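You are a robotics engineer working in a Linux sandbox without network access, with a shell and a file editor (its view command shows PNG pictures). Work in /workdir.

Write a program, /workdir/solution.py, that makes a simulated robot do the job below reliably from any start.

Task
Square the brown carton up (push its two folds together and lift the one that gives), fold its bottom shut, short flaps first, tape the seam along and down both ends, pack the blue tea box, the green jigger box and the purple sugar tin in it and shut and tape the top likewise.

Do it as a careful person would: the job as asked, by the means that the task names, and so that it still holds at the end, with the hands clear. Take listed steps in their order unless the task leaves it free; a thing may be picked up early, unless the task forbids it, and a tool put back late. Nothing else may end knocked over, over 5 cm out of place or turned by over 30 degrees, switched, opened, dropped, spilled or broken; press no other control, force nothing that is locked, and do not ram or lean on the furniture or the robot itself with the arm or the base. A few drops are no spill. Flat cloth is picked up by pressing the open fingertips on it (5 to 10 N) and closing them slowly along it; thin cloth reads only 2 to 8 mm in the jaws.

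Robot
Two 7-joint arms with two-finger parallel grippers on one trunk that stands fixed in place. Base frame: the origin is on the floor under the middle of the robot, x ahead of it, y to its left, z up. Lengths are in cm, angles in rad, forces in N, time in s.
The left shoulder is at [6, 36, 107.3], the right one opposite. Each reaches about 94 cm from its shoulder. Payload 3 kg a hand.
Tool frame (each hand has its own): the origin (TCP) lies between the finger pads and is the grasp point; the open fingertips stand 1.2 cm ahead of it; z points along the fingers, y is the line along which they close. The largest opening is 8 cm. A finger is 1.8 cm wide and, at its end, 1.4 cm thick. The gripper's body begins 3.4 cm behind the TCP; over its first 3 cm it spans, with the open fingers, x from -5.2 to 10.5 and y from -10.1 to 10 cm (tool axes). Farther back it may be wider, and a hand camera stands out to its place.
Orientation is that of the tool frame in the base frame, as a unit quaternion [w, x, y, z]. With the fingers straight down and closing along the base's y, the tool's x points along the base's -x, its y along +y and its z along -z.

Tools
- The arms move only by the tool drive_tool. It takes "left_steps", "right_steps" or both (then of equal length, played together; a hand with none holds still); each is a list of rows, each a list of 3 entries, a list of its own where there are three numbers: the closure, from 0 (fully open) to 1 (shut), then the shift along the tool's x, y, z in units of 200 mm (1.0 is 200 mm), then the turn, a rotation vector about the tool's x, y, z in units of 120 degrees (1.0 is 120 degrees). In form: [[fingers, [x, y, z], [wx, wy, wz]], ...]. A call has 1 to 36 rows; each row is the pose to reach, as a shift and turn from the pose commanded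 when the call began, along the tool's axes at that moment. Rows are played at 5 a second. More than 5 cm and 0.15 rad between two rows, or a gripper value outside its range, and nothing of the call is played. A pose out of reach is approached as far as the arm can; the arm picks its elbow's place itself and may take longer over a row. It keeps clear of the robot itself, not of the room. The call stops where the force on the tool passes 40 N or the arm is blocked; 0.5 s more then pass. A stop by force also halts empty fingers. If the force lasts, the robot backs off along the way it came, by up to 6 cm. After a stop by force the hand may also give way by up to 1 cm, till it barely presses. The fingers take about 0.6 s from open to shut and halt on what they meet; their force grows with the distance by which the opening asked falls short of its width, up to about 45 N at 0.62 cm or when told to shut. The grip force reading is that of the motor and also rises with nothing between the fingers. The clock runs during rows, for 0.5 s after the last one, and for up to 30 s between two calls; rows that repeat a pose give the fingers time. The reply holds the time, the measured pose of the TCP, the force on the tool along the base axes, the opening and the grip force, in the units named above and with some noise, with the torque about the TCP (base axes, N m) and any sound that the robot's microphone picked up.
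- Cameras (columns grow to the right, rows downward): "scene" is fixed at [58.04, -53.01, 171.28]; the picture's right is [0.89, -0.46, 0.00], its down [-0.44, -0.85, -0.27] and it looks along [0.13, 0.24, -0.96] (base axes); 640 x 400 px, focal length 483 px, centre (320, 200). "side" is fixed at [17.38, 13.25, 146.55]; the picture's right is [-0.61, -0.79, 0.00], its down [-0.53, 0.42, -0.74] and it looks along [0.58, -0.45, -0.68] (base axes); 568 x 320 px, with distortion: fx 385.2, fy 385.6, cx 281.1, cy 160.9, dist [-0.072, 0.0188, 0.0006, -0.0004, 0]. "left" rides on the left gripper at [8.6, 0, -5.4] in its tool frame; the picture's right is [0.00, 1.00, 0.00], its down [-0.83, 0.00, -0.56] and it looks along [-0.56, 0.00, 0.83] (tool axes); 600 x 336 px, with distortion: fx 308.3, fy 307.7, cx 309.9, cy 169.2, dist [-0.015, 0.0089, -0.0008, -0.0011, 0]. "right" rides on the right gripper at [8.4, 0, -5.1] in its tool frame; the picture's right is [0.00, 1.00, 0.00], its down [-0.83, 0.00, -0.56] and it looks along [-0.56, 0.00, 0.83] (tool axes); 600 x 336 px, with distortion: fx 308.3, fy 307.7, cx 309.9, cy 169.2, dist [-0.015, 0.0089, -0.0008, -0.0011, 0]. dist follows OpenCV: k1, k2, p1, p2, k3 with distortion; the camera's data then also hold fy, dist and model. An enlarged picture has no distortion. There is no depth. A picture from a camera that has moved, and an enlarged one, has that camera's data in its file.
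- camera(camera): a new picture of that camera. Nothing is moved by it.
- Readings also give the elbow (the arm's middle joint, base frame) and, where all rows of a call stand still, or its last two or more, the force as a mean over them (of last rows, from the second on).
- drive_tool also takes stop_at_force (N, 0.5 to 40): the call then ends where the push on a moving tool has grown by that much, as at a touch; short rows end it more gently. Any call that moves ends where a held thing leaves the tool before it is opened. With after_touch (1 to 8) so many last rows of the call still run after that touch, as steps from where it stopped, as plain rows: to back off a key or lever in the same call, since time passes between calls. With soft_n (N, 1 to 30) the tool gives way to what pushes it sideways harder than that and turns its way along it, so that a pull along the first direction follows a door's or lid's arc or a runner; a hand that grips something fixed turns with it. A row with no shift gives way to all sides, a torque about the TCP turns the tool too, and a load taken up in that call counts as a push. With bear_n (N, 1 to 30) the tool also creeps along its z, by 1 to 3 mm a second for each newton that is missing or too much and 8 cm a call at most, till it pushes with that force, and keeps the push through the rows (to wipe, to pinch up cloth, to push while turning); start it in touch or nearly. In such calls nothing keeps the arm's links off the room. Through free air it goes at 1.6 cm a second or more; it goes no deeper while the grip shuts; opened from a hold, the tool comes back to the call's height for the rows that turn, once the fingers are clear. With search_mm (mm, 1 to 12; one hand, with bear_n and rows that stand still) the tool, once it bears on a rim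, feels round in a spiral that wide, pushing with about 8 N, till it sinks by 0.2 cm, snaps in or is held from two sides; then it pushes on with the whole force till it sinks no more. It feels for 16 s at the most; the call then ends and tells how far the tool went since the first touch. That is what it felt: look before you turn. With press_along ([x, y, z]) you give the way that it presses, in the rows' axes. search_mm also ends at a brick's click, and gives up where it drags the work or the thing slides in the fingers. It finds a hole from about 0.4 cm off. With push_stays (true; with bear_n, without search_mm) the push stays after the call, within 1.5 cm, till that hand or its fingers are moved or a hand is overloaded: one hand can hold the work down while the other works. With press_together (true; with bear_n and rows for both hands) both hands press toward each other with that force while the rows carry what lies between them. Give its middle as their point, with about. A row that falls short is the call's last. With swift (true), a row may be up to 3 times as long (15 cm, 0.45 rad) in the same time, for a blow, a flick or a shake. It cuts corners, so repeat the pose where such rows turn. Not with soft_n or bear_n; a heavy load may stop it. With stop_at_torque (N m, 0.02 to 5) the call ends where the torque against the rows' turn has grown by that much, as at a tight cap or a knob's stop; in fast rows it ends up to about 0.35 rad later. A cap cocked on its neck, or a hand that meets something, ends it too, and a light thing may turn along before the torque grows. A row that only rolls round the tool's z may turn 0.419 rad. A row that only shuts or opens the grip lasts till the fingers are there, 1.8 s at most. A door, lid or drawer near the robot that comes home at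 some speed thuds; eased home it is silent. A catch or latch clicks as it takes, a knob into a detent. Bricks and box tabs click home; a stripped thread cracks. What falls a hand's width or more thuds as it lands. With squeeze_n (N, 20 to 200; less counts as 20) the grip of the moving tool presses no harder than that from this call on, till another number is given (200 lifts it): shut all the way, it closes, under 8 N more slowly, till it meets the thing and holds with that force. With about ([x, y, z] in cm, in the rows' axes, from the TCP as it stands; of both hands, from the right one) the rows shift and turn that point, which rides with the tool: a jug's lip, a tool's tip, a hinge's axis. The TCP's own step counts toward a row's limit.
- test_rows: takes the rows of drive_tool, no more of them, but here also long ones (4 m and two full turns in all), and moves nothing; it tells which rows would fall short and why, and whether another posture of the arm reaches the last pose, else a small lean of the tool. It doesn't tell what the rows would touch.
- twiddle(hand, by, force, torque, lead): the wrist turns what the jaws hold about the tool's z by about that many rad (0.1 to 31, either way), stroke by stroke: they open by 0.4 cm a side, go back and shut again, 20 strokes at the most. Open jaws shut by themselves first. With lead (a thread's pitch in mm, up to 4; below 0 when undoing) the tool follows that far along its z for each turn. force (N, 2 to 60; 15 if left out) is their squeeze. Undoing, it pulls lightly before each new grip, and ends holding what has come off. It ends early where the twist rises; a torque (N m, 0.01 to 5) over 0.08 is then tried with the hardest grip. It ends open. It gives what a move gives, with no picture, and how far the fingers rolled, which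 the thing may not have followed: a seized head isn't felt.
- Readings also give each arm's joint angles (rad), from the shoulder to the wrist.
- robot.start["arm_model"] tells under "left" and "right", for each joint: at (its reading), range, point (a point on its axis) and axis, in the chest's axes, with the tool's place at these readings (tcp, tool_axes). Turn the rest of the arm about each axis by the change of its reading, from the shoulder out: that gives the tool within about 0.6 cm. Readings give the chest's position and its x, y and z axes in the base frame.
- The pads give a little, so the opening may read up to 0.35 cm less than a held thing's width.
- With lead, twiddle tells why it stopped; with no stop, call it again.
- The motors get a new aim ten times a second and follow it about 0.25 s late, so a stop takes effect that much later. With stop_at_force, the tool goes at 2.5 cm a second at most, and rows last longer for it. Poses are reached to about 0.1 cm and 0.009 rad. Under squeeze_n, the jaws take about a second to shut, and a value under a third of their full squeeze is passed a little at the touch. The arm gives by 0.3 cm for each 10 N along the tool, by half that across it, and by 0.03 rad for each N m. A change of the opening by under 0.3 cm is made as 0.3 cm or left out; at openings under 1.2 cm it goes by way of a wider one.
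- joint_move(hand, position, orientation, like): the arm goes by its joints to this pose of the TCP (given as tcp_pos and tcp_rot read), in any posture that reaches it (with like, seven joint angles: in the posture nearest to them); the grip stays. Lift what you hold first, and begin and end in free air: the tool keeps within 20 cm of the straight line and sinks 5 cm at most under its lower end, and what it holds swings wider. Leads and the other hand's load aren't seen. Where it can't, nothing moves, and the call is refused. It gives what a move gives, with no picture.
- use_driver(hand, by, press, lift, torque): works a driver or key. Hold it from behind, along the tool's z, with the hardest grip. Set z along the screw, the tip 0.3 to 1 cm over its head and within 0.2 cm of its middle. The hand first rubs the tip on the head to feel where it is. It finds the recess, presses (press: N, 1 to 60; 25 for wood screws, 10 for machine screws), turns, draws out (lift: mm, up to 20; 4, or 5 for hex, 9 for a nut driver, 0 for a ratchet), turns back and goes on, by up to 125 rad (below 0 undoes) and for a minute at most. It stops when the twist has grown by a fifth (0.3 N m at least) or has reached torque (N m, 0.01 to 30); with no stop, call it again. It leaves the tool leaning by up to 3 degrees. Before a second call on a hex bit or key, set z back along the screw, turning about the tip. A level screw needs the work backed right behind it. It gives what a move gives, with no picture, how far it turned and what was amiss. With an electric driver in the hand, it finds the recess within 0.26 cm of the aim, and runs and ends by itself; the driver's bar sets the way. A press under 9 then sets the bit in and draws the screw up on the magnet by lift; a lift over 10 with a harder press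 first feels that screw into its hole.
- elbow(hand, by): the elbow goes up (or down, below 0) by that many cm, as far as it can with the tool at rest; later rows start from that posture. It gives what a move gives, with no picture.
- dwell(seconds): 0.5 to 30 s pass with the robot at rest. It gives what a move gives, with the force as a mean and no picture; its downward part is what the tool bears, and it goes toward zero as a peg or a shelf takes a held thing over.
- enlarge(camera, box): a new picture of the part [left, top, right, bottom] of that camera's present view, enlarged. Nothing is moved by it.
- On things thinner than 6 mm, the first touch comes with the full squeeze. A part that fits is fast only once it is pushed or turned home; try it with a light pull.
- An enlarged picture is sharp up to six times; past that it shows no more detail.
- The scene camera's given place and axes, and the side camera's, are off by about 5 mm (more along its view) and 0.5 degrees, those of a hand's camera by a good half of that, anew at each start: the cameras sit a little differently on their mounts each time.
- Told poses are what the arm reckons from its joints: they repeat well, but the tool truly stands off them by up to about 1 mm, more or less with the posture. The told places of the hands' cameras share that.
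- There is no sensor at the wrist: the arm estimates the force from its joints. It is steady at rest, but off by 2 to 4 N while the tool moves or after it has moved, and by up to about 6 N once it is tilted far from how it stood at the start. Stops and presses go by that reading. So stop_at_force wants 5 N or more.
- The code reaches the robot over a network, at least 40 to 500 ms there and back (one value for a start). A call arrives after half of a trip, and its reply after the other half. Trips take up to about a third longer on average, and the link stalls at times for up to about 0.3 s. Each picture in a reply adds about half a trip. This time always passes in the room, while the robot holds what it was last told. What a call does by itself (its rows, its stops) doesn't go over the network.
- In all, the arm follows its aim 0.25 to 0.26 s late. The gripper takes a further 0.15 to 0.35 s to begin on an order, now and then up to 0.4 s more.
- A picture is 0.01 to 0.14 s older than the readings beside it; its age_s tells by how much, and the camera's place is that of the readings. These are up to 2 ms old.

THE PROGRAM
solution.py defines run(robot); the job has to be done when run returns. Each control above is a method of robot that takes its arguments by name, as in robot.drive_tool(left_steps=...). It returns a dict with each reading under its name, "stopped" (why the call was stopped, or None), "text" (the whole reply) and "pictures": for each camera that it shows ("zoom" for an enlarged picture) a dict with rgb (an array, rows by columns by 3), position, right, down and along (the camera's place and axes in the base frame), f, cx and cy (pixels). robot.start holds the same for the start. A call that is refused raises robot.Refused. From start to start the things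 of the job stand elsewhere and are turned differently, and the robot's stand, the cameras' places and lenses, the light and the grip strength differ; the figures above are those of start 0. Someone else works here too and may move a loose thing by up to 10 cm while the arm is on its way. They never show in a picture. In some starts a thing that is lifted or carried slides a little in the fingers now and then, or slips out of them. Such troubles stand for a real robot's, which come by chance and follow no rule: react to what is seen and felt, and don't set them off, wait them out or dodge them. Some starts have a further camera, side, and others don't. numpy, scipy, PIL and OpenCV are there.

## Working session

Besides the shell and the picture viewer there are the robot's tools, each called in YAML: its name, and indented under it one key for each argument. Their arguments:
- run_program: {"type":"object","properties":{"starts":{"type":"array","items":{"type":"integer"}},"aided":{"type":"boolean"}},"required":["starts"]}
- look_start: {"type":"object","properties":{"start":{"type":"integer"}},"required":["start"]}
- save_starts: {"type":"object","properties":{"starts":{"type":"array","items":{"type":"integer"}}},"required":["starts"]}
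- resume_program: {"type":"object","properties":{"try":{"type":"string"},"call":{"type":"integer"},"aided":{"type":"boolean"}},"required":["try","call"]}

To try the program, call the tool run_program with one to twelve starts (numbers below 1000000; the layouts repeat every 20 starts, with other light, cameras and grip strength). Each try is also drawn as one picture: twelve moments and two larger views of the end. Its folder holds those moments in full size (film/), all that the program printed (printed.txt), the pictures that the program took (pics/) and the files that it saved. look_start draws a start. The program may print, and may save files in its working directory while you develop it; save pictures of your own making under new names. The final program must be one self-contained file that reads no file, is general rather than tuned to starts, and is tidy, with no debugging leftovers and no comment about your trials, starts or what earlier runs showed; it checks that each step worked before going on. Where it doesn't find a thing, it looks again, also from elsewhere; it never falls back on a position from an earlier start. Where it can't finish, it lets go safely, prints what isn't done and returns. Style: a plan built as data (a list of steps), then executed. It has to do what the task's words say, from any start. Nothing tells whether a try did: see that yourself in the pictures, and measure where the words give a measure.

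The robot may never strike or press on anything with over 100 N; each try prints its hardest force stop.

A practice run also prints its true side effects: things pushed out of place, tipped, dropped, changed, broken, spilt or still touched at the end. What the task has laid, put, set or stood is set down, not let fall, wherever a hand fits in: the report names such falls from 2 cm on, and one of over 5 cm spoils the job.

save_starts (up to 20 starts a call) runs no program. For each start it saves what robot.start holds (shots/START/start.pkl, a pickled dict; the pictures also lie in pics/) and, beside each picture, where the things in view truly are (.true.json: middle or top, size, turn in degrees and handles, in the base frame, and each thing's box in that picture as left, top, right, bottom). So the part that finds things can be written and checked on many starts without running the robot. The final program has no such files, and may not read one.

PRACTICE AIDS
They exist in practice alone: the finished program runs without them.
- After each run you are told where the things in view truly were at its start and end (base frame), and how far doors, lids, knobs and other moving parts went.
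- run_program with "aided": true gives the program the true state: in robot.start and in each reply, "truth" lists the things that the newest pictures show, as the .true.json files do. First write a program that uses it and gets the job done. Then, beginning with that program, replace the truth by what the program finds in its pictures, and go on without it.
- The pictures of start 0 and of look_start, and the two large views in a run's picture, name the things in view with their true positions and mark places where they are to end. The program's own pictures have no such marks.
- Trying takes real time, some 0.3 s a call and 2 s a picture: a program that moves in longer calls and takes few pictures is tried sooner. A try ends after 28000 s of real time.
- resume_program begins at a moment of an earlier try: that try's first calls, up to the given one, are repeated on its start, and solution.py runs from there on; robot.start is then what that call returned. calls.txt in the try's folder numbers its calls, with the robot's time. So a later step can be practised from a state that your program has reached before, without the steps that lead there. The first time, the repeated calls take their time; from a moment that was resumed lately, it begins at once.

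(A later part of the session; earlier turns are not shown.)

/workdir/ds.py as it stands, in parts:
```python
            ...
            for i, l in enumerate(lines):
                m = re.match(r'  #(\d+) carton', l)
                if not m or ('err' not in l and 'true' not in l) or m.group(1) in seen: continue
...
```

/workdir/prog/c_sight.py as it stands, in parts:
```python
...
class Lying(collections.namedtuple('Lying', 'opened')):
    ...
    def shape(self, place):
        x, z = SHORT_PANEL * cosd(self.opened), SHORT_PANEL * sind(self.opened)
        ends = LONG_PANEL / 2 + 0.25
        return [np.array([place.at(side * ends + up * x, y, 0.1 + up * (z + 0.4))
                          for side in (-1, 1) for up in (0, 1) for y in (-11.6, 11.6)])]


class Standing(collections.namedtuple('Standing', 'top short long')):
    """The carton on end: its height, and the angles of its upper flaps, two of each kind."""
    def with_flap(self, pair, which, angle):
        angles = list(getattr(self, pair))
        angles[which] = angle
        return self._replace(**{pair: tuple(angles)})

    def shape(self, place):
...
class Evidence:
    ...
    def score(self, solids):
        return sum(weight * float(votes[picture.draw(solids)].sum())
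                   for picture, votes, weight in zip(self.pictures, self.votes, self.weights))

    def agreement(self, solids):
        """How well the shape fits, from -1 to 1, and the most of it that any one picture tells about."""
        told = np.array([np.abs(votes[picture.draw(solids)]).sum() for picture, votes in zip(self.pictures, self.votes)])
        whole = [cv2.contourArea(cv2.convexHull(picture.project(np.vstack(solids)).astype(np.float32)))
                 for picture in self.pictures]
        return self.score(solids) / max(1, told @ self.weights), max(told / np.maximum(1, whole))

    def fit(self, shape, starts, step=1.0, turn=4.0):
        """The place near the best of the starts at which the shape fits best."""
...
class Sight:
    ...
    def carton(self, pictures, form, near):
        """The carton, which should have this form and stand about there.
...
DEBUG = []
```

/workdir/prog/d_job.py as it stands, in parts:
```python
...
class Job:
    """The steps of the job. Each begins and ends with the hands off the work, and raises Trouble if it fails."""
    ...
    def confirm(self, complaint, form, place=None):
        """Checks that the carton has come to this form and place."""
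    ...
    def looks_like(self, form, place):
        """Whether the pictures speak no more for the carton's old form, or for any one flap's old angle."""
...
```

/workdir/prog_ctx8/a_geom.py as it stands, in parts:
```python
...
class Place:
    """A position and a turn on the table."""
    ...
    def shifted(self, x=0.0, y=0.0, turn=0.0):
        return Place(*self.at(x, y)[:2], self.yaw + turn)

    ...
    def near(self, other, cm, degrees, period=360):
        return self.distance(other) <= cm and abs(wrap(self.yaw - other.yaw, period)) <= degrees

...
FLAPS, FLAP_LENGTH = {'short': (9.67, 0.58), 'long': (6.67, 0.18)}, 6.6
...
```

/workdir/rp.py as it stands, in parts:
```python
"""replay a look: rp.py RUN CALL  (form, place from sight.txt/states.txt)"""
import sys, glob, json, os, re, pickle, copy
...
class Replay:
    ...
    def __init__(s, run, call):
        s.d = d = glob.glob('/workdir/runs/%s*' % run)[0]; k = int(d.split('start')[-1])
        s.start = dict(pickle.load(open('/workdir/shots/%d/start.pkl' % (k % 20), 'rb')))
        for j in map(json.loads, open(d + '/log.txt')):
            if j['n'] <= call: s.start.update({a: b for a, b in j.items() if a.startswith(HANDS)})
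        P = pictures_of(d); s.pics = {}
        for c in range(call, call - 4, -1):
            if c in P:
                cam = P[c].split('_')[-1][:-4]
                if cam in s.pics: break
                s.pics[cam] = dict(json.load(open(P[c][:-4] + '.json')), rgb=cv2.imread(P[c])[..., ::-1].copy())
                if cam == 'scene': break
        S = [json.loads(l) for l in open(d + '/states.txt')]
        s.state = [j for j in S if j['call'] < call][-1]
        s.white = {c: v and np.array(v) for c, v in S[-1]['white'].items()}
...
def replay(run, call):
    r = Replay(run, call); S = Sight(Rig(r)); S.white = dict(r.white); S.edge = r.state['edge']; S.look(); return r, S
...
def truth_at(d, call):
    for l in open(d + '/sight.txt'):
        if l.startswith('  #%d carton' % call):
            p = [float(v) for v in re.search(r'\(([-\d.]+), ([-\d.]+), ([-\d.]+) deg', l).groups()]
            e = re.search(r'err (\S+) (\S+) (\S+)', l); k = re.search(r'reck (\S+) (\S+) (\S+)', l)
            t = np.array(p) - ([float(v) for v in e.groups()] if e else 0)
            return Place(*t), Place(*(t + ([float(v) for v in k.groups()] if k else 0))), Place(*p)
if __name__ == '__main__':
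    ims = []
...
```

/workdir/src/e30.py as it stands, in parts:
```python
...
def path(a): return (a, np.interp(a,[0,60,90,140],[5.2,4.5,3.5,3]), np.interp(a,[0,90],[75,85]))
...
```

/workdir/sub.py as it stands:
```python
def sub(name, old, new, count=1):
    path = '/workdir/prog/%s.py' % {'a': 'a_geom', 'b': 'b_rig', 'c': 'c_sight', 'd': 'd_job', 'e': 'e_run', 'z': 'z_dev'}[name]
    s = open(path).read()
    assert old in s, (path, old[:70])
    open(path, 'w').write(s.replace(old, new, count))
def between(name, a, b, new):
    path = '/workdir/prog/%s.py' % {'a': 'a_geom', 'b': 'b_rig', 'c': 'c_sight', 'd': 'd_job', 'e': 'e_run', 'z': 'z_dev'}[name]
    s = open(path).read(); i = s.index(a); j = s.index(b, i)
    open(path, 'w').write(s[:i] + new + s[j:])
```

```bash
cd /workdir && python3 - <<'E'
from sub import *
between('c', "        if isinstance(form, Standing) and evidence.agreement", "        fits, told = evidence.agreement(form.shape(place))\n        DEBUG.append(('carton'", '''        if evidence.agreement(form.shape(place))[0] < 0.88 or not place.near(near, 1.5, 6):
            starts = [near.shifted(x, y, turn) for x in range(-9, 10, 3) for y in range(-9, 10, 3) for turn in (-24, 0, 24)]
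            place = evidence.fit(form.shape, starts + [place], step=2, turn=8)
        if isinstance(form, Standing) and evidence.agreement(form.shape(place))[0] < 0.86:
            form, place = max((self.fit_flaps(evidence, form, start) for start in (near, place)),
                              key=lambda fit: evidence.score(fit[0].shape(fit[1])))
''')
between('c', "    @staticmethod\n    def with_flaps_as_seen", "    def prefers", '''    @staticmethod
    def fit_flaps(evidence, form, place):
        """The form and place that fit best if the flaps are not where they should be."""
        for _ in range(2):
            for pair, which in itertools.product(FLAPS, (0, 1)):
                forms = [form] + [form.with_flap(pair, which, angle) for angle in range(-80, 81, 20)]
                form = max(forms, key=lambda f: evidence.score(f.shape(place)))
            place = evidence.fit(form.shape, [place])
        return form, place

''')
E
cat > cf.py <<'E'
"""tests looks_like on confirm looks (should pass) and on the look before (should fail): cf.py RUN..."""
from rp import *
from multiprocessing import Pool
exec(open('/workdir/prog/d_job.py').read())
def one(a):
    name, call, old, new, p0, p1 = a
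    r, S = replay(name, call); j = Job.__new__(Job); j.sight = S; j.form = eval(old); j.carton = Place(*p0)
    res = []; pf = S.prefers
    S.prefers = lambda *a: (res.append((round(pf(*a), 2), int(DEBUG[-1][2]))), 1)[1]
    j.looks_like(eval(new), Place(*p1)); return res
if __name__ == '__main__':
    cv2.setNumThreads(1); jobs = []
    for run in sys.argv[1:]:
        for d in glob.glob('runs/%s*' % run):
            name = os.path.basename(d); S = [json.loads(l) for l in open(d + '/states.txt')]
            looks = [int(m) for m in re.findall(r'#(\d+) carton', open(d + '/sight.txt').read())]
            for a, b in zip(S, S[1:]):
                if a['form'] != b['form'] and a['step'] not in (7, 19):
                    L = [c for c in looks if a['call'] < c <= b['call']]
                    jobs += [(name, c, a['form'], b['form'], a['carton'] if a['step'] != 2 else b['carton'], b['carton'], ) for c in (L[-1], L[0])]
    R = Pool(os.cpu_count()).map(one, jobs)
    for k in range(0, len(jobs), 2): print(jobs[k][0], jobs[k][1], jobs[k][3][9:], 'after', R[k], 'before', R[k + 1])
    print(one(('066_start15', 328, 'Standing(10.5,(0,0),(-82,-82))', 'Standing(10.5,(-80,-80),(-82,-82))', (66.8, -9.8, -17), (66.8, -9.8, -17))))
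    for c in (504, 514, 520, 531):
        r, S = replay('066_start11', c); print(S.carton(S.pictures, Standing(10.5, (88, 88), (-82, -82)), Place(66.33, -9.32, -21.5)), DEBUG[-1])
E
python3 cf.py 066 | sed 's/np.float[0-9]*//g' | cut -c1-190; python3 dt.py q
```

```text
066_start7 100 ned=90) after [((0.87), 20227)] before [((0.87), 20227)]
066_start7 117 top=16.88, short=(0, 0), long=(0, 0)) after [((0.91), 29063)] before [((-0.78), 15918)]
066_start7 138 top=16.88, short=(88, 88), long=(0, 0)) after [((0.22), 2279), ((0.8), 1117)] before [((-0.7), 3659), ((-0.73), 2723)]
066_start7 175 top=16.88, short=(88, 88), long=(53, 53)) after [((0.58), 4033), ((0.77), 2275)] before [((-0.8), 4102), ((-0.85), 3699)]
066_start7 258 top=10.5, short=(0, 0), long=(0, 0)) after [((-0.04), 1344)] before [((0.05), 1197)]
066_start7 274 top=10.5, short=(0, 0), long=(-82, -82)) after [((0.65), 1674), ((0.47), 460)] before [((-0.75), 1173), ((-0.84), 1830)]
066_start7 290 top=10.5, short=(-82, -82), long=(-82, -82)) after [((0.77), 1886), ((0.53), 2438)] before [((-0.83), 1518), ((-0.89), 2778)]
066_start7 421 top=10.5, short=(88, 88), long=(-82, -82)) after [((0.81), 1768), ((0.92), 2423)] before [((-0.77), 1481), ((-0.8), 1343)]
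066_start2 140 ned=90) after [((0.83), 19768)] before [((0.83), 19768)]
066_start2 156 top=16.88, short=(0, 0), long=(0, 0)) after [((0.82), 21858)] before [((-0.86), 18549)]
066_start2 177 top=16.88, short=(88, 88), long=(0, 0)) after [((0.74), 2043), ((0.76), 3002)] before [((-0.71), 2887), ((-0.79), 3777)]
066_start2 213 top=16.88, short=(88, 88), long=(53, 53)) after [((0.39), 3075), ((0.6), 3836)] before [((-0.8), 3787), ((-0.68), 4116)]
066_start15 123 ned=90) after [((0.94), 21537)] before [((0.94), 21537)]
066_start15 139 top=16.88, short=(0, 0), long=(0, 0)) after [((0.85), 20269)] before [((-0.93), 19004)]
066_start15 159 top=16.88, short=(88, 88), long=(0, 0)) after [((0.56), 2191), ((0.82), 2957)] before [((-0.58), 3148), ((-0.88), 4059)]
066_start15 194 top=16.88, short=(88, 88), long=(53, 53)) after [((0.29), 2852), ((0.61), 3352)] before [((-0.77), 4404), ((-0.89), 3849)]
066_start15 295 top=10.5, short=(0, 0), long=(0, 0)) after [((0.04), 1311)] before [((-0.39), 884)]
066_start15 312 top=10.5, short=(0, 0), long=(-82, -82)) after [((0.74), 3152), ((0.89), 2936)] before [((-0.7), 1209), ((-0.74), 977)]
066_start11 144 ned=90) after [((0.91), 21362)] before [((0.91), 21362)]
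066_start11 161 top=16.88, short=(0, 0), long=(0, 0)) after [((0.88), 28407)] before [((-0.86), 21870)]
066_start11 182 top=16.88, short=(88, 88), long=(0, 0)) after [((0.45), 2009), ((0.87), 3770)] before [((-0.74), 3151), ((-0.85), 5062)]
066_start11 219 top=16.88, short=(88, 88), long=(53, 53)) after [((0.21), 2803), ((0.77), 4007)] before [((-0.87), 4309), ((-0.86), 3850)]
066_start11 301 top=10.5, short=(0, 0), long=(0, 0)) after [((-0.03), 1552)] before [((0.12), 1600)]
066_start11 318 top=10.5, short=(0, 0), long=(-82, -82)) after [((0.77), 3094), ((0.72), 2961)] before [((-0.71), 1100), ((-0.81), 1207)]
066_start11 334 top=10.5, short=(-82, -82), long=(-82, -82)) after [((0.85), 2414), ((0.62), 3314)] before [((-0.48), 400), ((-0.93), 3056)]
066_start11 488 top=10.5, short=(88, 88), long=(-82, -82)) after [((0.69), 1168), ((0.89), 3096)] before [((-0.87), 2018), ((-0.84), 1797)]
[((0.86), 2285), ((0.74), 2627)]
(66.36, -9.38, -21.4 deg) ('carton', (0.9521648372005521), (0.7143920123231201))
(66.34, -9.42, -21.3 deg) ('carton', (0.9422551951814806), (0.8723964907478843))
(66.37, -9.36, -21.2 deg) ('carton', (0.9141331229471784), (0.8504198932406688))
(66.36, -9.40, -21.4 deg) ('carton', (0.9274042257642274), (0.8738432014072272))
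rms [0.39 0.25 1.39 0.95 0.82] max [1.02 0.69 3.36 0.99 0.99] min [0.89 0.38] none 0 of 150
```

```bash
cd /workdir && python3 dry.py $(seq 0 19) 2>&1 | grep -v calls | cut -c1-200 | tr '\n' ' '; ./build inspect
```

```text
START 0 START 1 START 2 START 3 START 4 START 5 START 6 START 7 START 8 START 9 START 10 START 11 START 12 START 13 START 14 START 15 START 16 START 17 START 18 START 19 
```

run_program:
  starts: [0,1,3,4,5,7]
  aided: true

```text
start 0: the program ran to its end; ended at 756 s after 435 calls; force stops 0; side effects: none; picture: runs/067_start0/film.png
truly, at the start (base frame, cm): brown carton middle [75.2, -37.3, 74.2], turned -153.0 degrees; blue tea box middle [61.9, -17.6, 76.1], turned 49.0 degrees; brown carton inside top [73.2, -33.3, 80.8], turned -153.0 degrees; green jigger box middle [68.7, 5.0, 76.1], turned -145.0 degrees; purple sugar tin middle [86.6, -13.1, 76.0], turned 132.0 degrees; brown carton right bottom flap middle [57.3, -37.4, 74.4], turned to -0.0 degrees (shut 90.0, open 0.0); brown carton right wall middle [60.9, -44.5, 74.4], turned to 2.0 degrees (shut 90.0, open 0.0); brown carton back bottom flap middle [59.8, -35.7, 75.0], turned to 0.0 degrees (shut 90.0, open 0.0); brown carton back wall middle [63.6, -43.2, 75.0], turned to 178.0 degrees (shut 90.0, open 0.0); brown carton right top flap middle [64.5, -51.7, 74.4], turned to -0.0 degrees (shut 90.0, open 0.0); brown carton back top flap middle [67.4, -50.7, 75.0], turned to 0.0 degrees (shut 90.0, open 0.0); brown carton front bottom flap middle [71.4, -29.8, 74.2], turned to 0.0 degrees (shut 90.0, open 0.0); brown carton left bottom flap middle [74.3, -28.8, 74.8], turned to 0.0 degrees (shut 90.0, open 0.0); brown carton left wall middle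 [77.9, -35.9, 74.8], turned to 2.0 degrees (shut 90.0, open 0.0); brown carton front top flap middle [79.0, -44.8, 74.2], turned to 0.0 degrees (shut 90.0, open 0.0)
truly, at the end (base frame, cm): brown carton middle [63.8, -26.9, 79.2], turned 160.0 degrees; blue tea box middle [70.0, 24.9, 76.1], turned 90.0 degrees; brown carton inside top [66.1, -20.6, 74.8], turned 160.0 degrees; green jigger box middle [60.1, 24.9, 76.1], turned -90.0 degrees; purple sugar tin middle [80.1, 24.6, 76.0], turned -137.0 degrees; brown carton front top flap middle [62.7, -29.9, 85.0], turned to -77.8 degrees (shut 90.0, open 0.0); brown carton right top flap middle [53.5, -16.2, 84.3], turned to -83.3 degrees (shut 90.0, open 0.0); brown carton right wall middle [56.7, -17.2, 79.2], turned to 87.1 degrees (shut 90.0, open 0.0); brown carton front bottom flap middle [64.9, -23.7, 74.2], turned to 90.2 degrees (shut 90.0, open 0.0); brown carton right bottom flap middle [59.9, -18.2, 74.6], turned to 90.7 degrees (shut 90.0, open 0.0)
truly, parts that move: brown carton right bottom flap turns from 90 (shut) to 0 (open) degrees: -0 at the start, -0 to 153.9 on the way, 90.7 at the end; brown carton right wall turns from 90 (shut) to 0 (open) degrees: 2 at the start, 2 to 135 on the way, 87.1 at the end; brown carton back bottom flap turns from 90 (shut) to 0 (open) degrees: 0 at the start, 0 to 90.5 on the way, 90.3 at the end; brown carton back wall turns from 90 (shut) to 0 (open) degrees: 178 at the start, 45 to 178 on the way, 92.9 at the end; brown carton right top flap turns from 90 (shut) to 0 (open) degrees: -0 at the start, -140 to -0 on the way, -83.3 at the end; brown carton back top flap turns from 90 (shut) to 0 (open) degrees: 0 at the start, -124.2 to 1.7 on the way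, -74.2 at the end; brown carton front bottom flap turns from 90 (shut) to 0 (open) degrees: 0 at the start, -0.4 to 90.4 on the way, 90.2 at the end; brown carton left bottom flap turns from 90 (shut) to 0 (open) degrees: 0 at the start, 0 to 148.2 on the way, 90 at the end
step 13 call 364 ['approach', 'travel', 'route', 'need']
pack the blue tea box: the left arm does not reach there
step 13 call 391 ['approach', 'travel', 'route', 'need']
pack the blue tea box: the left arm does not reach there
step 13 call 417 ['approach', 'travel', 'route', 'need']
pack the blue tea box: the left arm does not reach there
GAVE UP at 13
carton 65.72 -20.85 -18.3

start 1: the program ran to its end; ended at 1008 s after 484 calls; force stops 1, the hardest at 45 N; side effects: none; picture: runs/067_start1/film.png
truly, at the start (base frame, cm): brown carton middle [72.6, -27.7, 74.2], turned -95.0 degrees; blue tea box middle [85.3, 4.4, 76.1], turned 180.0 degrees; brown carton inside top [68.1, -27.3, 80.8], turned -95.0 degrees; green jigger box middle [80.6, -7.7, 76.1], turned 87.0 degrees; purple sugar tin middle [57.9, -9.8, 76.0], turned 96.0 degrees; brown carton back bottom flap middle [63.0, -39.8, 75.0], turned to 0.0 degrees (shut 90.0, open 0.0); brown carton right bottom flap middle [63.1, -42.9, 74.4], turned to -0.0 degrees (shut 90.0, open 0.0); brown carton front bottom flap middle [64.2, -26.9, 74.2], turned to 0.0 degrees (shut 90.0, open 0.0); brown carton left bottom flap middle [64.9, -23.9, 74.8], turned to 0.0 degrees (shut 90.0, open 0.0); brown carton back wall middle [71.4, -40.6, 75.0], turned to 178.0 degrees (shut 90.0, open 0.0); brown carton left wall middle [72.9, -24.7, 74.8], turned to 2.0 degrees (shut 90.0, open 0.0); brown carton back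 top flap middle [79.7, -41.4, 75.0], turned to 0.0 degrees (shut 90.0, open 0.0); brown carton front top flap middle [80.9, -28.5, 74.2], turned to 0.0 degrees (shut 90.0, open 0.0); brown carton left top flap middle [80.8, -25.4, 74.8], turned to 0.0 degrees (shut 90.0, open 0.0)
truly, at the end (base frame, cm): brown carton middle [65.0, -26.9, 79.2], turned 157.0 degrees; blue tea box middle [59.9, 25.0, 76.1], turned -89.0 degrees; brown carton inside top [67.6, -20.8, 74.8], turned 157.0 degrees; green jigger box middle [80.1, 25.0, 76.1], turned 90.0 degrees; purple sugar tin middle [70.1, 24.9, 76.0], turned -174.0 degrees; brown carton front top flap middle [63.7, -29.9, 85.0], turned to -77.1 degrees (shut 90.0, open 0.0); brown carton right top flap middle [55.3, -15.7, 84.1], turned to -86.3 degrees (shut 90.0, open 0.0); brown carton right wall middle [58.4, -16.8, 79.2], turned to 87.1 degrees (shut 90.0, open 0.0); brown carton front bottom flap middle [66.3, -23.8, 74.2], turned to 90.2 degrees (shut 90.0, open 0.0)
truly, parts that move: brown carton back bottom flap turns from 90 (shut) to 0 (open) degrees: 0 at the start, -0.1 to 90.4 on the way, 90.2 at the end; brown carton right bottom flap turns from 90 (shut) to 0 (open) degrees: -0 at the start, -0 to 150.3 on the way, 89.9 at the end; brown carton front bottom flap turns from 90 (shut) to 0 (open) degrees: 0 at the start, -0.4 to 90.4 on the way, 90.2 at the end; brown carton left bottom flap turns from 90 (shut) to 0 (open) degrees: 0 at the start, -0.1 to 149.7 on the way, 89.9 at the end; brown carton back wall turns from 90 (shut) to 0 (open) degrees: 178 at the start, 45 to 178 on the way, 92.9 at the end; brown carton left wall turns from 90 (shut) to 0 (open) degrees: 2 at the start,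 2 to 135 on the way, 87.1 at the end; brown carton back top flap turns from 90 (shut) to 0 (open) degrees: 0 at the start, -125.7 to 1.2 on the way, -75.2 at the end; brown carton front top flap turns from 90 (shut) to 0 (open) degrees: 0 at the start, -128.9 to 1.3 on the way, -77.1 at the end
step 2 call 129 ['square_up', 'both', 'play', 'need']
square the carton up: a move was stopped: stopped in row 13 (right hand): the force on the tool passed its limit at 45 N (the readings are from after the stop); the commanded pose is now the measured one
step 13 call 412 ['approach', 'travel', 'route', 'need']
pack the blue tea box: the left arm does not reach there
step 13 call 441 ['approach', 'travel', 'route', 'need']
pack the blue tea box: the left arm does not reach there
step 13 call 467 ['approach', 'travel', 'route', 'need']
pack the blue tea box: the left arm does not reach there
GAVE UP at 13
carton 66.28 -20.23 -24.4

start 3: the program ran to its end; ended at 673 s after 414 calls; force stops 0; side effects: none; picture: runs/067_start3/film.png
truly, at the start (base frame, cm): brown carton middle [78.3, -17.6, 74.2], turned -119.0 degrees; blue tea box middle [59.2, -7.5, 76.1], turned -88.0 degrees; brown carton inside top [74.4, -15.4, 80.8], turned -119.0 degrees; green jigger box middle [66.6, 7.4, 76.1], turned 47.0 degrees; purple sugar tin middle [77.0, 0.7, 76.0], turned -156.0 degrees; brown carton right bottom flap middle [63.6, -27.6, 74.4], turned to -0.0 degrees (shut 90.0, open 0.0); brown carton back bottom flap middle [64.7, -24.8, 75.0], turned to 0.0 degrees (shut 90.0, open 0.0); brown carton right wall middle [70.5, -31.6, 74.4], turned to 2.0 degrees (shut 90.0, open 0.0); brown carton back wall middle [72.0, -28.9, 75.0], turned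 to 178.0 degrees (shut 90.0, open 0.0); brown carton right top flap middle [77.5, -35.4, 74.4], turned to -0.0 degrees (shut 90.0, open 0.0); brown carton back top flap middle [79.3, -33.0, 75.0], turned to 0.0 degrees (shut 90.0, open 0.0); brown carton left bottom flap middle [72.8, -11.0, 74.8], turned to 0.0 degrees (shut 90.0, open 0.0); brown carton front bottom flap middle [71.0, -13.5, 74.2], turned to 0.0 degrees (shut 90.0, open 0.0)
truly, at the end (base frame, cm): brown carton middle [56.6, -36.8, 79.2], turned 166.0 degrees; blue tea box middle [80.0, 24.8, 76.1], turned -90.0 degrees; brown carton inside top [58.2, -30.3, 74.8], turned 166.0 degrees; green jigger box middle [60.0, 24.9, 76.1], turned 90.0 degrees; purple sugar tin middle [69.9, 24.9, 76.0], turned -66.0 degrees; brown carton front top flap middle [55.8, -39.9, 85.0], turned to -78.0 degrees (shut 90.0, open 0.0); brown carton right top flap middle [45.2, -27.3, 84.1], turned to -87.4 degrees (shut 90.0, open 0.0); brown carton right wall middle [48.4, -27.9, 79.2], turned to 87.0 degrees (shut 90.0, open 0.0); brown carton left top flap middle [70.5, -33.2, 84.4], turned to -81.7 degrees (shut 90.0, open 0.0); brown carton back top flap middle [59.9, -20.5, 85.0], turned to -78.5 degrees (shut 90.0, open 0.0); brown carton front bottom flap middle [57.4, -33.6, 74.2], turned to 90.2 degrees (shut 90.0, open 0.0); brown carton right bottom flap middle [51.7, -28.6, 74.6], turned to 89.9 degrees (shut 90.0, open 0.0); brown carton left wall middle [67.3, -32.5, 79.2], turned to 87.0 degrees (shut 90.0, open 0.0); brown carton back wall middle [59.1, -23.7, 79.2], turned to 93.0 degrees (shut 90.0, open 0.0); brown carton back bottom flap middle [58.3, -26.9, 74.2], turned to 90.2 degrees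 (shut 90.0, open 0.0); brown carton left bottom flap middle [64.0, -31.9, 74.6], turned to 89.9 degrees (shut 90.0, open 0.0)
truly, parts that move: brown carton right bottom flap turns from 90 (shut) to 0 (open) degrees: -0 at the start, -0 to 149.5 on the way, 89.9 at the end; brown carton back bottom flap turns from 90 (shut) to 0 (open) degrees: 0 at the start, 0 to 90.4 on the way, 90.2 at the end; brown carton right wall turns from 90 (shut) to 0 (open) degrees: 2 at the start, 2 to 135 on the way, 87 at the end; brown carton back wall turns from 90 (shut) to 0 (open) degrees: 178 at the start, 45 to 178 on the way, 93 at the end; brown carton right top flap turns from 90 (shut) to 0 (open) degrees: -0 at the start, -145.3 to -0 on the way, -87.4 at the end; brown carton back top flap turns from 90 (shut) to 0 (open) degrees: 0 at the start, -131.1 to 0.7 on the way, -78.5 at the end; brown carton left bottom flap turns from 90 (shut) to 0 (open) degrees: 0 at the start, 0 to 151.2 on the way, 89.9 at the end; brown carton front bottom flap turns from 90 (shut) to 0 (open) degrees: 0 at the start, -0.1 to 90.4 on the way, 90.2 at the end
step 13 call 342 ['approach', 'travel', 'route', 'need']
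pack the blue tea box: the left arm does not reach there
step 13 call 369 ['approach', 'travel', 'route', 'need']
pack the blue tea box: the left arm does not reach there
step 13 call 395 ['approach', 'travel', 'route', 'need']
pack the blue tea box: the left arm does not reach there
GAVE UP at 13
carton 57.25 -30.58 -12.8

start 4: the program ran to its end; ended at 683 s after 411 calls; force stops 0; side effects: none; picture: runs/067_start4/film.png
truly, at the start (base frame, cm): brown carton middle [78.0, -22.6, 74.2], turned -117.0 degrees; blue tea box middle [64.0, 3.1, 76.1], turned -93.0 degrees; brown carton inside top [74.0, -20.6, 80.8], turned -117.0 degrees; green jigger box middle [76.9, 7.6, 76.1], turned -71.0 degrees; purple sugar tin middle [87.8, 2.7, 76.0], turned -83.0 degrees; brown carton back bottom flap middle [64.7, -30.5, 75.0], turned to 0.0 degrees (shut 90.0, open 0.0); brown carton back wall middle [72.2, -34.2, 75.0], turned to 178.0 degrees (shut 90.0, open 0.0); brown carton right wall middle [70.9, -36.9, 74.4], turned to 2.0 degrees (shut 90.0, open 0.0); brown carton back top flap middle [79.7, -38.0, 75.0], turned to 0.0 degrees (shut 90.0, open 0.0); brown carton front bottom flap middle [70.5, -18.8, 74.2], turned to 0.0 degrees (shut 90.0, open 0.0); brown carton left bottom flap middle [72.2, -16.3, 74.8], turned to 0.0 degrees (shut 90.0, open 0.0); brown carton left wall middle [79.4, -19.9, 74.8], turned to 2.0 degrees (shut 90.0, open 0.0); teal tape gun middle [75.0, -60.1, 76.9], turned 10.0 degrees; brown carton front top flap middle [85.5, -26.3, 74.2], turned to 0.0 degrees (shut 90.0, open 0.0); brown carton left top flap middle [86.5, -23.5, 74.8], turned to 0.0 degrees (shut 90.0, open 0.0)
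truly, at the end (base frame, cm): brown carton middle [63.5, -26.4, 79.2], turned 161.0 degrees; blue tea box middle [70.0, 25.0, 76.1], turned -91.0 degrees; brown carton inside top [65.8, -20.1, 74.8], turned 161.0 degrees; green jigger box middle [59.9, 25.2, 76.1], turned -90.0 degrees; purple sugar tin middle [79.9, 24.9, 76.0], turned 7.0 degrees; brown carton front top flap middle [62.5, -29.5, 85.0], turned to -78.3 degrees (shut 90.0, open 0.0); brown carton right top flap middle [53.2, -15.9, 84.3], turned to -83.8 degrees (shut 90.0, open 0.0); brown carton right wall middle [56.3, -16.8, 79.2], turned to 87.0 degrees (shut 90.0, open 0.0); brown carton front bottom flap middle [64.7, -23.3, 74.2], turned to 90.2 degrees (shut 90.0, open 0.0)
truly, parts that move: brown carton back bottom flap turns from 90 (shut) to 0 (open) degrees: 0 at the start, 0 to 90.4 on the way, 90.2 at the end; brown carton back wall turns from 90 (shut) to 0 (open) degrees: 178 at the start, 45 to 178 on the way, 93 at the end; brown carton right wall turns from 90 (shut) to 0 (open) degrees: 2 at the start, 2 to 135 on the way, 87 at the end; brown carton back top flap turns from 90 (shut) to 0 (open) degrees: 0 at the start, -127 to 1.3 on the way, -75.9 at the end; brown carton front bottom flap turns from 90 (shut) to 0 (open) degrees: 0 at the start, -0.1 to 90.4 on the way, 90.2 at the end; brown carton left bottom flap turns from 90 (shut) to 0 (open) degrees: 0 at the start, 0 to 147.9 on the way, 89.9 at the end; brown carton left wall turns from 90 (shut) to 0 (open) degrees: 2 at the start, 2 to 135 on the way, 87 at the end; brown carton front top flap turns from 90 (shut) to 0 (open) degrees: 0 at the start, -131 to 1 on the way, -78.3 at the end
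step 13 call 340 ['approach', 'travel', 'route', 'need']
pack the blue tea box: the left arm does not reach there
step 13 call 367 ['approach', 'travel', 'route', 'need']
pack the blue tea box: the left arm does not reach there
step 13 call 393 ['approach', 'travel', 'route', 'need']
pack the blue tea box: the left arm does not reach there
GAVE UP at 13
carton 65.05 -20.2 -18.3

start 5: the program ran to its end; ended at 821 s after 437 calls; force stops 0; side effects: none; picture: runs/067_start5/film.png
truly, at the start (base frame, cm): brown carton middle [72.1, -28.5, 74.2], turned -100.0 degrees; blue tea box middle [65.9, -5.7, 76.1], turned 112.0 degrees; brown carton inside top [67.7, -27.7, 80.8], turned -100.0 degrees; green jigger box middle [86.4, -13.1, 76.1], turned -57.0 degrees; purple sugar tin middle [80.1, -0.3, 76.0], turned 7.0 degrees; brown carton back bottom flap middle [61.6, -39.8, 75.0], turned to 0.0 degrees (shut 90.0, open 0.0); brown carton right bottom flap middle [61.5, -42.8, 74.4], turned to -0.0 degrees (shut 90.0, open 0.0); brown carton back wall middle [69.9, -41.3, 75.0], turned to 178.0 degrees (shut 90.0, open 0.0); brown carton front bottom flap middle [63.8, -27.0, 74.2], turned to 0.0 degrees (shut 90.0, open 0.0); brown carton right wall middle [69.3, -44.2, 74.4], turned to 2.0 degrees (shut 90.0, open 0.0); brown carton left bottom flap middle [64.7, -24.1, 74.8], turned to 0.0 degrees (shut 90.0, open 0.0); brown carton left wall middle [72.6, -25.5, 74.8], turned to 2.0 degrees (shut 90.0, open 0.0)
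truly, at the end (base frame, cm): brown carton middle [63.6, -26.6, 79.2], turned 160.0 degrees; blue tea box middle [70.0, 25.3, 76.1], turned 89.0 degrees; brown carton inside top [65.9, -20.3, 74.8], turned 160.0 degrees; green jigger box middle [80.0, 25.6, 76.1], turned -90.0 degrees; purple sugar tin middle [60.0, 25.1, 76.0], turned 97.0 degrees; brown carton front top flap middle [62.5, -29.6, 85.0], turned to -78.7 degrees (shut 90.0, open 0.0); brown carton right top flap middle [53.3, -15.9, 84.2], turned to -85.2 degrees (shut 90.0, open 0.0); brown carton right wall middle [56.5, -16.9, 79.2], turned to 87.1 degrees (shut 90.0, open 0.0); brown carton front bottom flap middle [64.7, -23.5, 74.2], turned to 90.2 degrees (shut 90.0, open 0.0); brown carton right bottom flap middle [59.6, -17.9, 74.6], turned to 89.9 degrees (shut 90.0, open 0.0)
truly, parts that move: brown carton back bottom flap turns from 90 (shut) to 0 (open) degrees: 0 at the start, 0 to 90.4 on the way, 90.3 at the end; brown carton right bottom flap turns from 90 (shut) to 0 (open) degrees: -0 at the start, -0 to 150.8 on the way, 89.9 at the end; brown carton back wall turns from 90 (shut) to 0 (open) degrees: 178 at the start, 45 to 178 on the way, 92.9 at the end; brown carton front bottom flap turns from 90 (shut) to 0 (open) degrees: 0 at the start, -0.1 to 90.4 on the way, 90.2 at the end; brown carton right wall turns from 90 (shut) to 0 (open) degrees: 2 at the start, 2 to 135 on the way, 87.1 at the end; brown carton left bottom flap turns from 90 (shut) to 0 (open) degrees: 0 at the start, 0 to 147.2 on the way, 89.9 at the end; brown carton left wall turns from 90 (shut) to 0 (open) degrees: 2 at the start, 2 to 135 on the way, 87.1 at the end; brown carton left top flap turns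 from 90 (shut) to 0 (open) degrees: 0 at the start, -143.8 to 0 on the way, -86.5 at the end
step 13 call 366 ['approach', 'travel', 'route', 'need']
pack the blue tea box: the left arm does not reach there
step 13 call 393 ['approach', 'travel', 'route', 'need']
pack the blue tea box: the left arm does not reach there
step 13 call 419 ['approach', 'travel', 'route', 'need']
pack the blue tea box: the left arm does not reach there
GAVE UP at 13
carton 65.22 -20.43 -18.6

start 7: the program ran to its end; ended at 989 s after 543 calls; force stops 0; side effects: purple sugar tin was let fall 2 cm into its place; picture: runs/067_start7/film.png
truly, at the start (base frame, cm): brown carton middle [65.2, -26.4, 74.2], turned -83.0 degrees; blue tea box middle [75.6, -5.8, 76.1], turned 95.0 degrees; brown carton inside top [60.8, -27.0, 80.8], turned -83.0 degrees; green jigger box middle [76.8, 15.2, 76.1], turned 19.0 degrees; purple sugar tin middle [66.3, 5.7, 76.0], turned 93.0 degrees; brown carton left bottom flap middle [56.9, -24.5, 74.8], turned to 0.0 degrees (shut 90.0, open 0.0); brown carton front bottom flap middle [56.9, -27.5, 74.2], turned to 0.0 degrees (shut 90.0, open 0.0); brown carton back bottom flap middle [58.6, -40.4, 75.0], turned to 0.0 degrees (shut 90.0, open 0.0); brown carton left wall middle [64.8, -23.4, 74.8], turned to 2.0 degrees (shut 90.0, open 0.0); brown carton right bottom flap middle [59.4, -43.3, 74.4], turned to -0.0 degrees (shut 90.0, open 0.0); brown carton back wall middle [66.9, -39.3, 75.0], turned to 178.0 degrees (shut 90.0, open 0.0); brown carton right wall middle [67.3, -42.3, 74.4], turned to 2.0 degrees (shut 90.0, open 0.0); brown carton left top flap middle [72.8, -22.4, 74.8], turned to 0.0 degrees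 (shut 90.0, open 0.0); brown carton front top flap middle [73.5, -25.3, 74.2], turned to 0.0 degrees (shut 90.0, open 0.0); brown carton back top flap middle [75.2, -38.2, 75.0], turned to 0.0 degrees (shut 90.0, open 0.0)
truly, at the end (base frame, cm): brown carton middle [69.2, 1.4, 79.3], turned 163.0 degrees; blue tea box middle [70.6, 7.0, 76.5], turned 73.0 degrees; green jigger box middle [70.5, 8.6, 80.7], turned 73.0 degrees; brown carton right top flap middle [64.7, 9.9, 84.5], turned to 79.9 degrees (shut 90.0, open 0.0); brown carton right wall middle [61.5, 10.7, 79.3], turned to 87.1 degrees (shut 90.0, open 0.0); brown carton back top flap middle [73.4, 17.5, 85.0], turned to -77.0 degrees (shut 90.0, open 0.0); brown carton back wall middle [72.4, 14.4, 79.2], turned to 92.9 degrees (shut 90.0, open 0.0); brown carton front top flap middle [68.9, 0.7, 87.6], turned to -13.7 degrees (shut 90.0, open 0.0); brown carton left top flap middle [76.9, 5.9, 84.2], turned to 85.4 degrees (shut 90.0, open 0.0)
truly, parts that move: brown carton left bottom flap turns from 90 (shut) to 0 (open) degrees: 0 at the start, 0 to 150 on the way, 89.6 at the end; brown carton front bottom flap turns from 90 (shut) to 0 (open) degrees: 0 at the start, 0 to 90.4 on the way, 89.9 at the end; brown carton back bottom flap turns from 90 (shut) to 0 (open) degrees: 0 at the start, 0 to 90.4 on the way, 89.9 at the end; brown carton left wall turns from 90 (shut) to 0 (open) degrees: 2 at the start, 2 to 135 on the way, 87.1 at the end; brown carton right bottom flap turns from 90 (shut) to 0 (open) degrees: -0 at the start, -0 to 153.4 on the way, 89.6 at the end; brown carton back wall turns from 90 (shut) to 0 (open) degrees: 178 at the start, 45 to 178 on the way, 92.9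 at the end; brown carton right wall turns from 90 (shut) to 0 (open) degrees: 2 at the start, 2 to 135 on the way, 87.1 at the end; brown carton left top flap turns from 90 (shut) to 0 (open) degrees: 0 at the start, -140.4 to 141.6 on the way, 85.4 at the end
step 17 call 454 ['fold_top_long_flaps', 'leave_long_flaps', 'confirm', 'need']
fold the top's long flaps: a long flap has not stayed folded
step 17 call 493 ['fold_top_long_flaps', 'leave_long_flaps', 'confirm', 'need']
fold the top's long flaps: a long flap has not stayed folded
step 17 call 531 ['fold_top_long_flaps', 'leave_long_flaps', 'confirm', 'need']
fold the top's long flaps: a long flap has not stayed folded
GAVE UP at 17
carton 68.34 2.59 -17.0
```

```bash
cd /workdir; sed -n '/^10 /,/^13 /p' runs/067_start4/sight.txt | cut -c1-190; sed -n '/^16 /,$p' runs/067_start7/sight.txt | cut -c1-190 | head -24
```

```text
10 turn the carton over (call 262, t=435)
  #270 carton  (67.01, -8.90, -19.6 deg) [0.94 0.62] err +0.0 -0.1 -1 reck -0.2 -0.1 -1 bbf=90 btf=1 bw=93 fbf=90 ftf=1 lbf=90 ltf=0 lw=87 rbf=91 rtf=-0 rw=87 1.2s
  #281 carton  (66.19, -8.85, -19.7 deg) [0.97 0.94] err -0.4 +0.1 +0 reck -0.1 -0.1 +0 bbf=90 btf=1 bw=93 fbf=90 ftf=1 lbf=90 ltf=0 lw=87 rbf=90 rtf=-0 rw=87 0.1s
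  #281 carton  (65.81, -8.74, -18.6 deg) [0.95 0.96] err -0.8 +0.2 +1 reck +0.4 +0.0 +0 bbf=90 btf=1 bw=93 fbf=90 ftf=1 lbf=90 ltf=0 lw=87 rbf=90 rtf=-0 rw=87 0.2s
  #281 prefers   [-0.20 1851.95]    0.0s
  #281 carton  (66.19, -8.85, -19.7 deg) [0.97 0.94] err -0.4 +0.1 +0 reck -0.1 -0.1 +0 bbf=90 btf=1 bw=93 fbf=90 ftf=1 lbf=90 ltf=0 lw=87 rbf=90 rtf=-0 rw=87 0.1s
11 bend the top's long flaps out (call 281, t=478)
  #288 carton  (66.12, -8.90, -19.6 deg) [0.96 0.83] err -0.5 +0.0 +0 reck -0.4 +0.1 +0 bbf=90 btf=1 bw=93 fbf=90 ftf=1 lbf=90 ltf=0 lw=87 rbf=90 rtf=-0 rw=87 0.2s
  #298 carton  (65.92, -8.93, -19.0 deg) [0.96 0.93] err -0.5 +0.3 +0 reck -0.4 +0.3 -1 bbf=90 btf=-76 bw=93 fbf=90 ftf=-78 lbf=90 ltf=0 lw=87 rbf=90 rtf=-0 rw=87 0.2s
  #298 prefers   [0.69 3777.94]    0.0s
  #298 prefers   [0.90 3421.92]    0.0s
  #298 carton  (65.92, -8.93, -19.0 deg) [0.96 0.93] err -0.5 +0.3 +0 reck -0.4 +0.3 -1 bbf=90 btf=-76 bw=93 fbf=90 ftf=-78 lbf=90 ltf=0 lw=87 rbf=90 rtf=-0 rw=87 0.2s
12 bend the top's short flaps out (call 298, t=513)
  #304 carton  (65.97, -8.98, -18.7 deg) [0.97 0.74] err -0.5 +0.2 +0 reck -0.5 +0.3 +0 bbf=90 btf=-76 bw=93 fbf=90 ftf=-78 lbf=90 ltf=0 lw=87 rbf=90 rtf=-0 rw=87 0.2s
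  #314 carton  (65.85, -9.05, -19.3 deg) [0.96 0.73] err -0.3 +0.4 +3 reck -0.1 +0.4 +3 bbf=90 btf=-76 bw=93 fbf=90 ftf=-78 lbf=90 ltf=-83 lw=87 rbf=90 rtf=-84 rw=87 0.2s
  #314 prefers   [0.72 1421.12]    0.0s
  #314 prefers   [0.66 2764.93]    0.0s
  #314 carton  (65.85, -9.05, -19.3 deg) [0.96 0.73] err -0.3 +0.4 +3 reck -0.1 +0.4 +3 bbf=90 btf=-76 bw=93 fbf=90 ftf=-78 lbf=90 ltf=-83 lw=87 rbf=90 rtf=-84 rw=87 0.2s
13 pack the blue tea box (call 314, t=546)
16 fold the top's short flaps (call 398, t=699)
  #404 carton  (64.98, -9.96, -19.9 deg) [0.96 0.81] err -0.8 -0.2 +0 reck -0.8 -0.2 -0 bbf=90 btf=-77 bw=93 fbf=90 ftf=-78 lbf=90 ltf=-84 lw=87 rbf=90 rtf=-84 rw=87 0.1s
  #422 carton  (64.67, -9.61, -19.8 deg) [0.96 0.92] err -0.5 -0.1 +0 reck -0.2 -0.4 +0 bbf=90 btf=-77 bw=93 fbf=90 ftf=-78 lbf=90 ltf=86 lw=87 rbf=90 rtf=80 rw=87 0.2s
  #422 prefers   [0.73 1924.74]    0.0s
  #422 prefers   [0.93 2691.39]    0.0s
  #422 carton  (64.67, -9.61, -19.8 deg) [0.96 0.92] err -0.5 -0.1 +0 reck -0.2 -0.4 +0 bbf=90 btf=-77 bw=93 fbf=90 ftf=-78 lbf=90 ltf=86 lw=87 rbf=90 rtf=80 rw=87 0.2s
17 fold the top's long flaps (call 422, t=749)
  #428 carton  (64.59, -9.61, -19.3 deg) [0.92 0.67] err -0.6 -0.1 +1 reck -0.5 -0.1 +0 bbf=90 btf=-77 bw=93 fbf=90 ftf=-78 lbf=90 ltf=86 lw=87 rbf=90 rtf=80 rw=87 0.2s
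  #447 carton  (66.28, -3.69, -19.5 deg) [0.92 0.89] err -0.8 -0.3 -1 reck -2.5 -6.2 -0 bbf=90 btf=-77 bw=93 fbf=90 ftf=-48 lbf=90 ltf=85 lw=87 rbf=90 rtf=80 rw=87 1.4s
  #447 prefers   [-0.89 3814.55]    0.0s
  #454 carton  (66.82, -3.28, -22.8 deg) [0.94 0.84] err -0.3 +0.1 -4 reck -2.5 -6.2 -0 btf=-77 bw=93 ftf=-48 rtf=80 rw=87 0.5s
  #454 prefers   [-0.74 3029.70]    0.0s
  TROUBLE 454 Trouble('a long flap has not stayed folded') ['fold_top_long_flaps', 'leave_long_flaps', 'confirm', 'need']
  #461 carton  (66.01, -3.98, -18.8 deg) [0.91 0.56] err -1.1 -0.6 +0 reck -2.5 -6.2 -0 bbf=90 btf=-77 bw=93 fbf=90 ftf=-48 lbf=90 ltf=85 lw=87 rbf=90 rtf=80 rw=87 0.5s
  #467 carton  (66.04, -3.83, -18.9 deg) [0.87 0.65] err -1.0 -0.4 +0 reck -1.1 -0.6 +0 bbf=90 btf=-77 bw=93 fbf=90 ftf=-48 lbf=90 ltf=85 lw=87 rbf=90 rtf=80 rw=87 0.4s
  #486 carton  (68.71, 2.64, -18.4 deg) [0.92 0.93] err -0.3 +0.5 +1 reck -2.9 -5.9 +0 bbf=90 btf=-77 bw=93 fbf=90 ftf=-28 lbf=90 ltf=85 lw=87 rbf=90 rtf=80 rw=87 1.3s
  #486 prefers   [-0.82 3657.28]    0.0s
  #493 carton  (68.88, 2.15, -21.1 deg) [0.95 0.82] err -0.1 +0.0 -2 reck -2.9 -5.9 +0 btf=-77 bw=93 rbf=90 rtf=80 rw=87 0.5s
  #493 prefers   [-0.76 2930.78]    0.0s
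  TROUBLE 493 Trouble('a long flap has not stayed folded') ['fold_top_long_flaps', 'leave_long_flaps', 'confirm', 'need']
  #499 carton  (68.33, 2.56, -17.1 deg) [0.93 0.57] err -0.6 +0.5 +2 reck -2.9 -5.9 +0 btf=-77 bw=93 fbf=90 ftf=-28 lbf=90 ltf=85 lw=87 rbf=90 rtf=80 rw=87 0.5s
  #505 carton  (68.34, 2.59, -17.0 deg) [0.90 0.70] err -0.6 +0.5 +2 reck -0.6 +0.5 +2 btf=-77 bw=93 fbf=90 ftf=-28 lbf=90 ltf=85 lw=87 rbf=90 rtf=80 rw=87 0.1s
  #524 carton  (71.04, 8.87, -16.5 deg) [0.93 0.92] err -0.1 +1.1 +0 reck -2.8 -5.2 -0 btf=-77 bw=93 fbf=90 ftf=-14 lbf=90 ltf=85 lw=87 rbf=90 rtf=80 rw=87 1.1s
  #524 prefers   [-0.90 3967.49]    0.0s
```

```bash
cd /workdir && sed -n '/^13 /,$p' runs/067_start4/sight.txt | cut -c1-190 | head -12; cat log.py; python3 log.py 067_start4 314 341 | cut -c1-200; python3 log.py 067_start7 428 443 | cut -c1-220
```

```text
13 pack the blue tea box (call 314, t=546)
  #320 inside blue   [0.00]    0.0s
  #324 item blue  (69.62, 24.78, 90.5 deg) [0.94 0.78 -0.24] err -0.3 -0.3 +2 reck -0.3 -0.1 +0  0.1s
  #330 item blue  (69.74, 25.03, 89.0 deg) [0.81 0.81 -0.46] err -0.2 -0.1 +0 reck -0.3 -0.3 +2  0.1s
  #340 carton  (65.05, -20.20, -18.3 deg) [0.94 0.82] err -0.6 -0.1 +1 reck +0.2 +11.0 -0 bbf=90 btf=-82 bw=93 fbf=90 ftf=-78 lbf=90 ltf=-83 lw=87 rbf=90 rtf=-84 rw=87 0.7s
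  TROUBLE 340 Trouble('the left arm does not reach there') ['pack', 'lower_in', 'close_in_on_carton', 'close_in', 'to', 'approach', 'travel', 'route', 'need']
  #352 inside blue   [0.00]    0.0s
  #356 item blue  (69.66, 25.00, 88.5 deg) [0.87 0.84 -0.35] err -0.3 -0.1 -2 reck +0.0 -0.1 +0  0.1s
  #362 item blue  (69.84, 25.06, 90.5 deg) [0.81 0.81 -0.46] err -0.2 -0.0 +0 reck -0.3 -0.1 -2  0.1s
  TROUBLE 367 Trouble('the left arm does not reach there') ['pack', 'lower_in', 'close_in_on_carton', 'close_in', 'to', 'approach', 'travel', 'route', 'need']
  #378 inside blue   [0.00]    0.0s
  #382 item blue  (69.68, 24.94, 86.0 deg) [0.86 0.84 -0.35] err -0.3 -0.2 -3 reck +0.0 -0.1 +1  0.1s
"""log.py RUN from to [q]"""
import sys, json, glob, numpy as np
d = glob.glob('/workdir/runs/%s*' % sys.argv[1])[0]
for j in map(json.loads, open(d + '/log.txt')):
    if int(sys.argv[2]) <= j['n'] <= int(sys.argv[3]):
        hs = [h for h in j['hands'] if h in sys.argv or not ('left' in sys.argv or 'right' in sys.argv)]
        if hs: print(j['n'], '/'.join(j['where'][-3:]), *['| %s %s ' % (h[0], ' '.join('%.1f' % v for v in j[h + '_tcp_pos'])) + ('q ' + ' '.join('%.2f' % v for v in j[h + '_joint angles']) if 'q' in sys.argv else 'F %s w%.2f' % (' '.join('%.0f' % v for v in j[h + '_force']), j[h + '_width'])) for h in hs], j['heard'] or '', (j['stopped'] or '')[:50])
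315 pack/rest/rise | r 76.8 -24.8 101.0 F -1 1 -1 w2.42  
316 pack/rest/travel | r 44.1 -46.0 105.9 F -1 1 -1 w2.42  
325 approach/hover/travel | l 69.6 22.1 93.5 F 0 0 -2 w7.46  
326 close_in/approach/hover | l 69.6 22.0 83.5 F 2 -0 -1 w7.46  
331 pack/take | l 69.7 22.4 81.9 F 1 1 -2 w7.46  
332 pack/take | l 69.6 22.3 77.9 F 0 2 -2 w7.46  
333 pack/take/jaws | l 69.6 22.3 77.9 F 0 2 -2 w4.90  
334 pack/take/shift | l 69.7 22.3 81.0 F 0 0 -4 w4.90  
335 to/approach/rise | l 69.6 22.4 91.5 F 0 -0 -2 w4.90  
336 to/approach/travel | l 65.8 -10.8 91.6 F 0 1 -2 w4.90  
341 let_go/rise | l 65.8 -10.7 93.7 F 1 1 -1 w4.90  
429 fold_top_long_flaps/come_down | l 65.9 -5.7 90.6 F -1 0 0 w8.00 | r 56.0 -23.1 85.3 F 0 0 -2 w8.00  
430 fold_top_long_flaps | l 65.9 -5.6 85.6 F -1 -0 2 w8.00  
431 fold_top_long_flaps/raise_flaps | r 58.2 -16.7 90.6 F 0 -4 -2 w8.00  
432 fold_top_long_flaps/press_long_flaps | r 59.2 -13.8 89.2 F -1 -5 -0 w8.00  
433 fold_top_long_flaps/press_long_flaps | r 60.0 -11.4 87.8 F -1 -3 -3 w8.00  
434 fold_top_long_flaps/press_long_flaps | r 59.9 -11.8 85.9 F 0 -3 -2 w8.00  
435 fold_top_long_flaps | l 66.4 6.3 85.6 F -1 2 5 w7.98  
436 fold_top_long_flaps/raise_flaps | l 64.2 -0.1 90.6 F -1 1 0 w8.00  
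437 fold_top_long_flaps/press_long_flaps | l 63.1 -3.0 89.2 F -0 -0 0 w8.00  
438 fold_top_long_flaps/press_long_flaps | l 62.4 -5.4 87.7 F -1 0 0 w8.00  
439 fold_top_long_flaps/press_long_flaps | l 62.5 -5.1 86.2 F -3 -2 9 w8.00  
441 fold_top_long_flaps/leave_long_flaps | l 63.1 -2.9 89.3 F -2 -0 -0 w8.00 | r 59.2 -13.8 89.3 F 2 -2 -4 w8.00  
442 leave_long_flaps/draw_back/rise | l 63.2 -3.0 95.5 F -1 1 -2 w8.00 | r 59.2 -13.8 95.5 F 0 -2 -3 w8.00  
443 fold_top_long_flaps/leave_long_flaps/draw_back | l 63.1 6.0 95.6 F -2 0 1 w8.00 | r 59.2 -22.8 95.5 F 0 -0 -2 w8.00  
```

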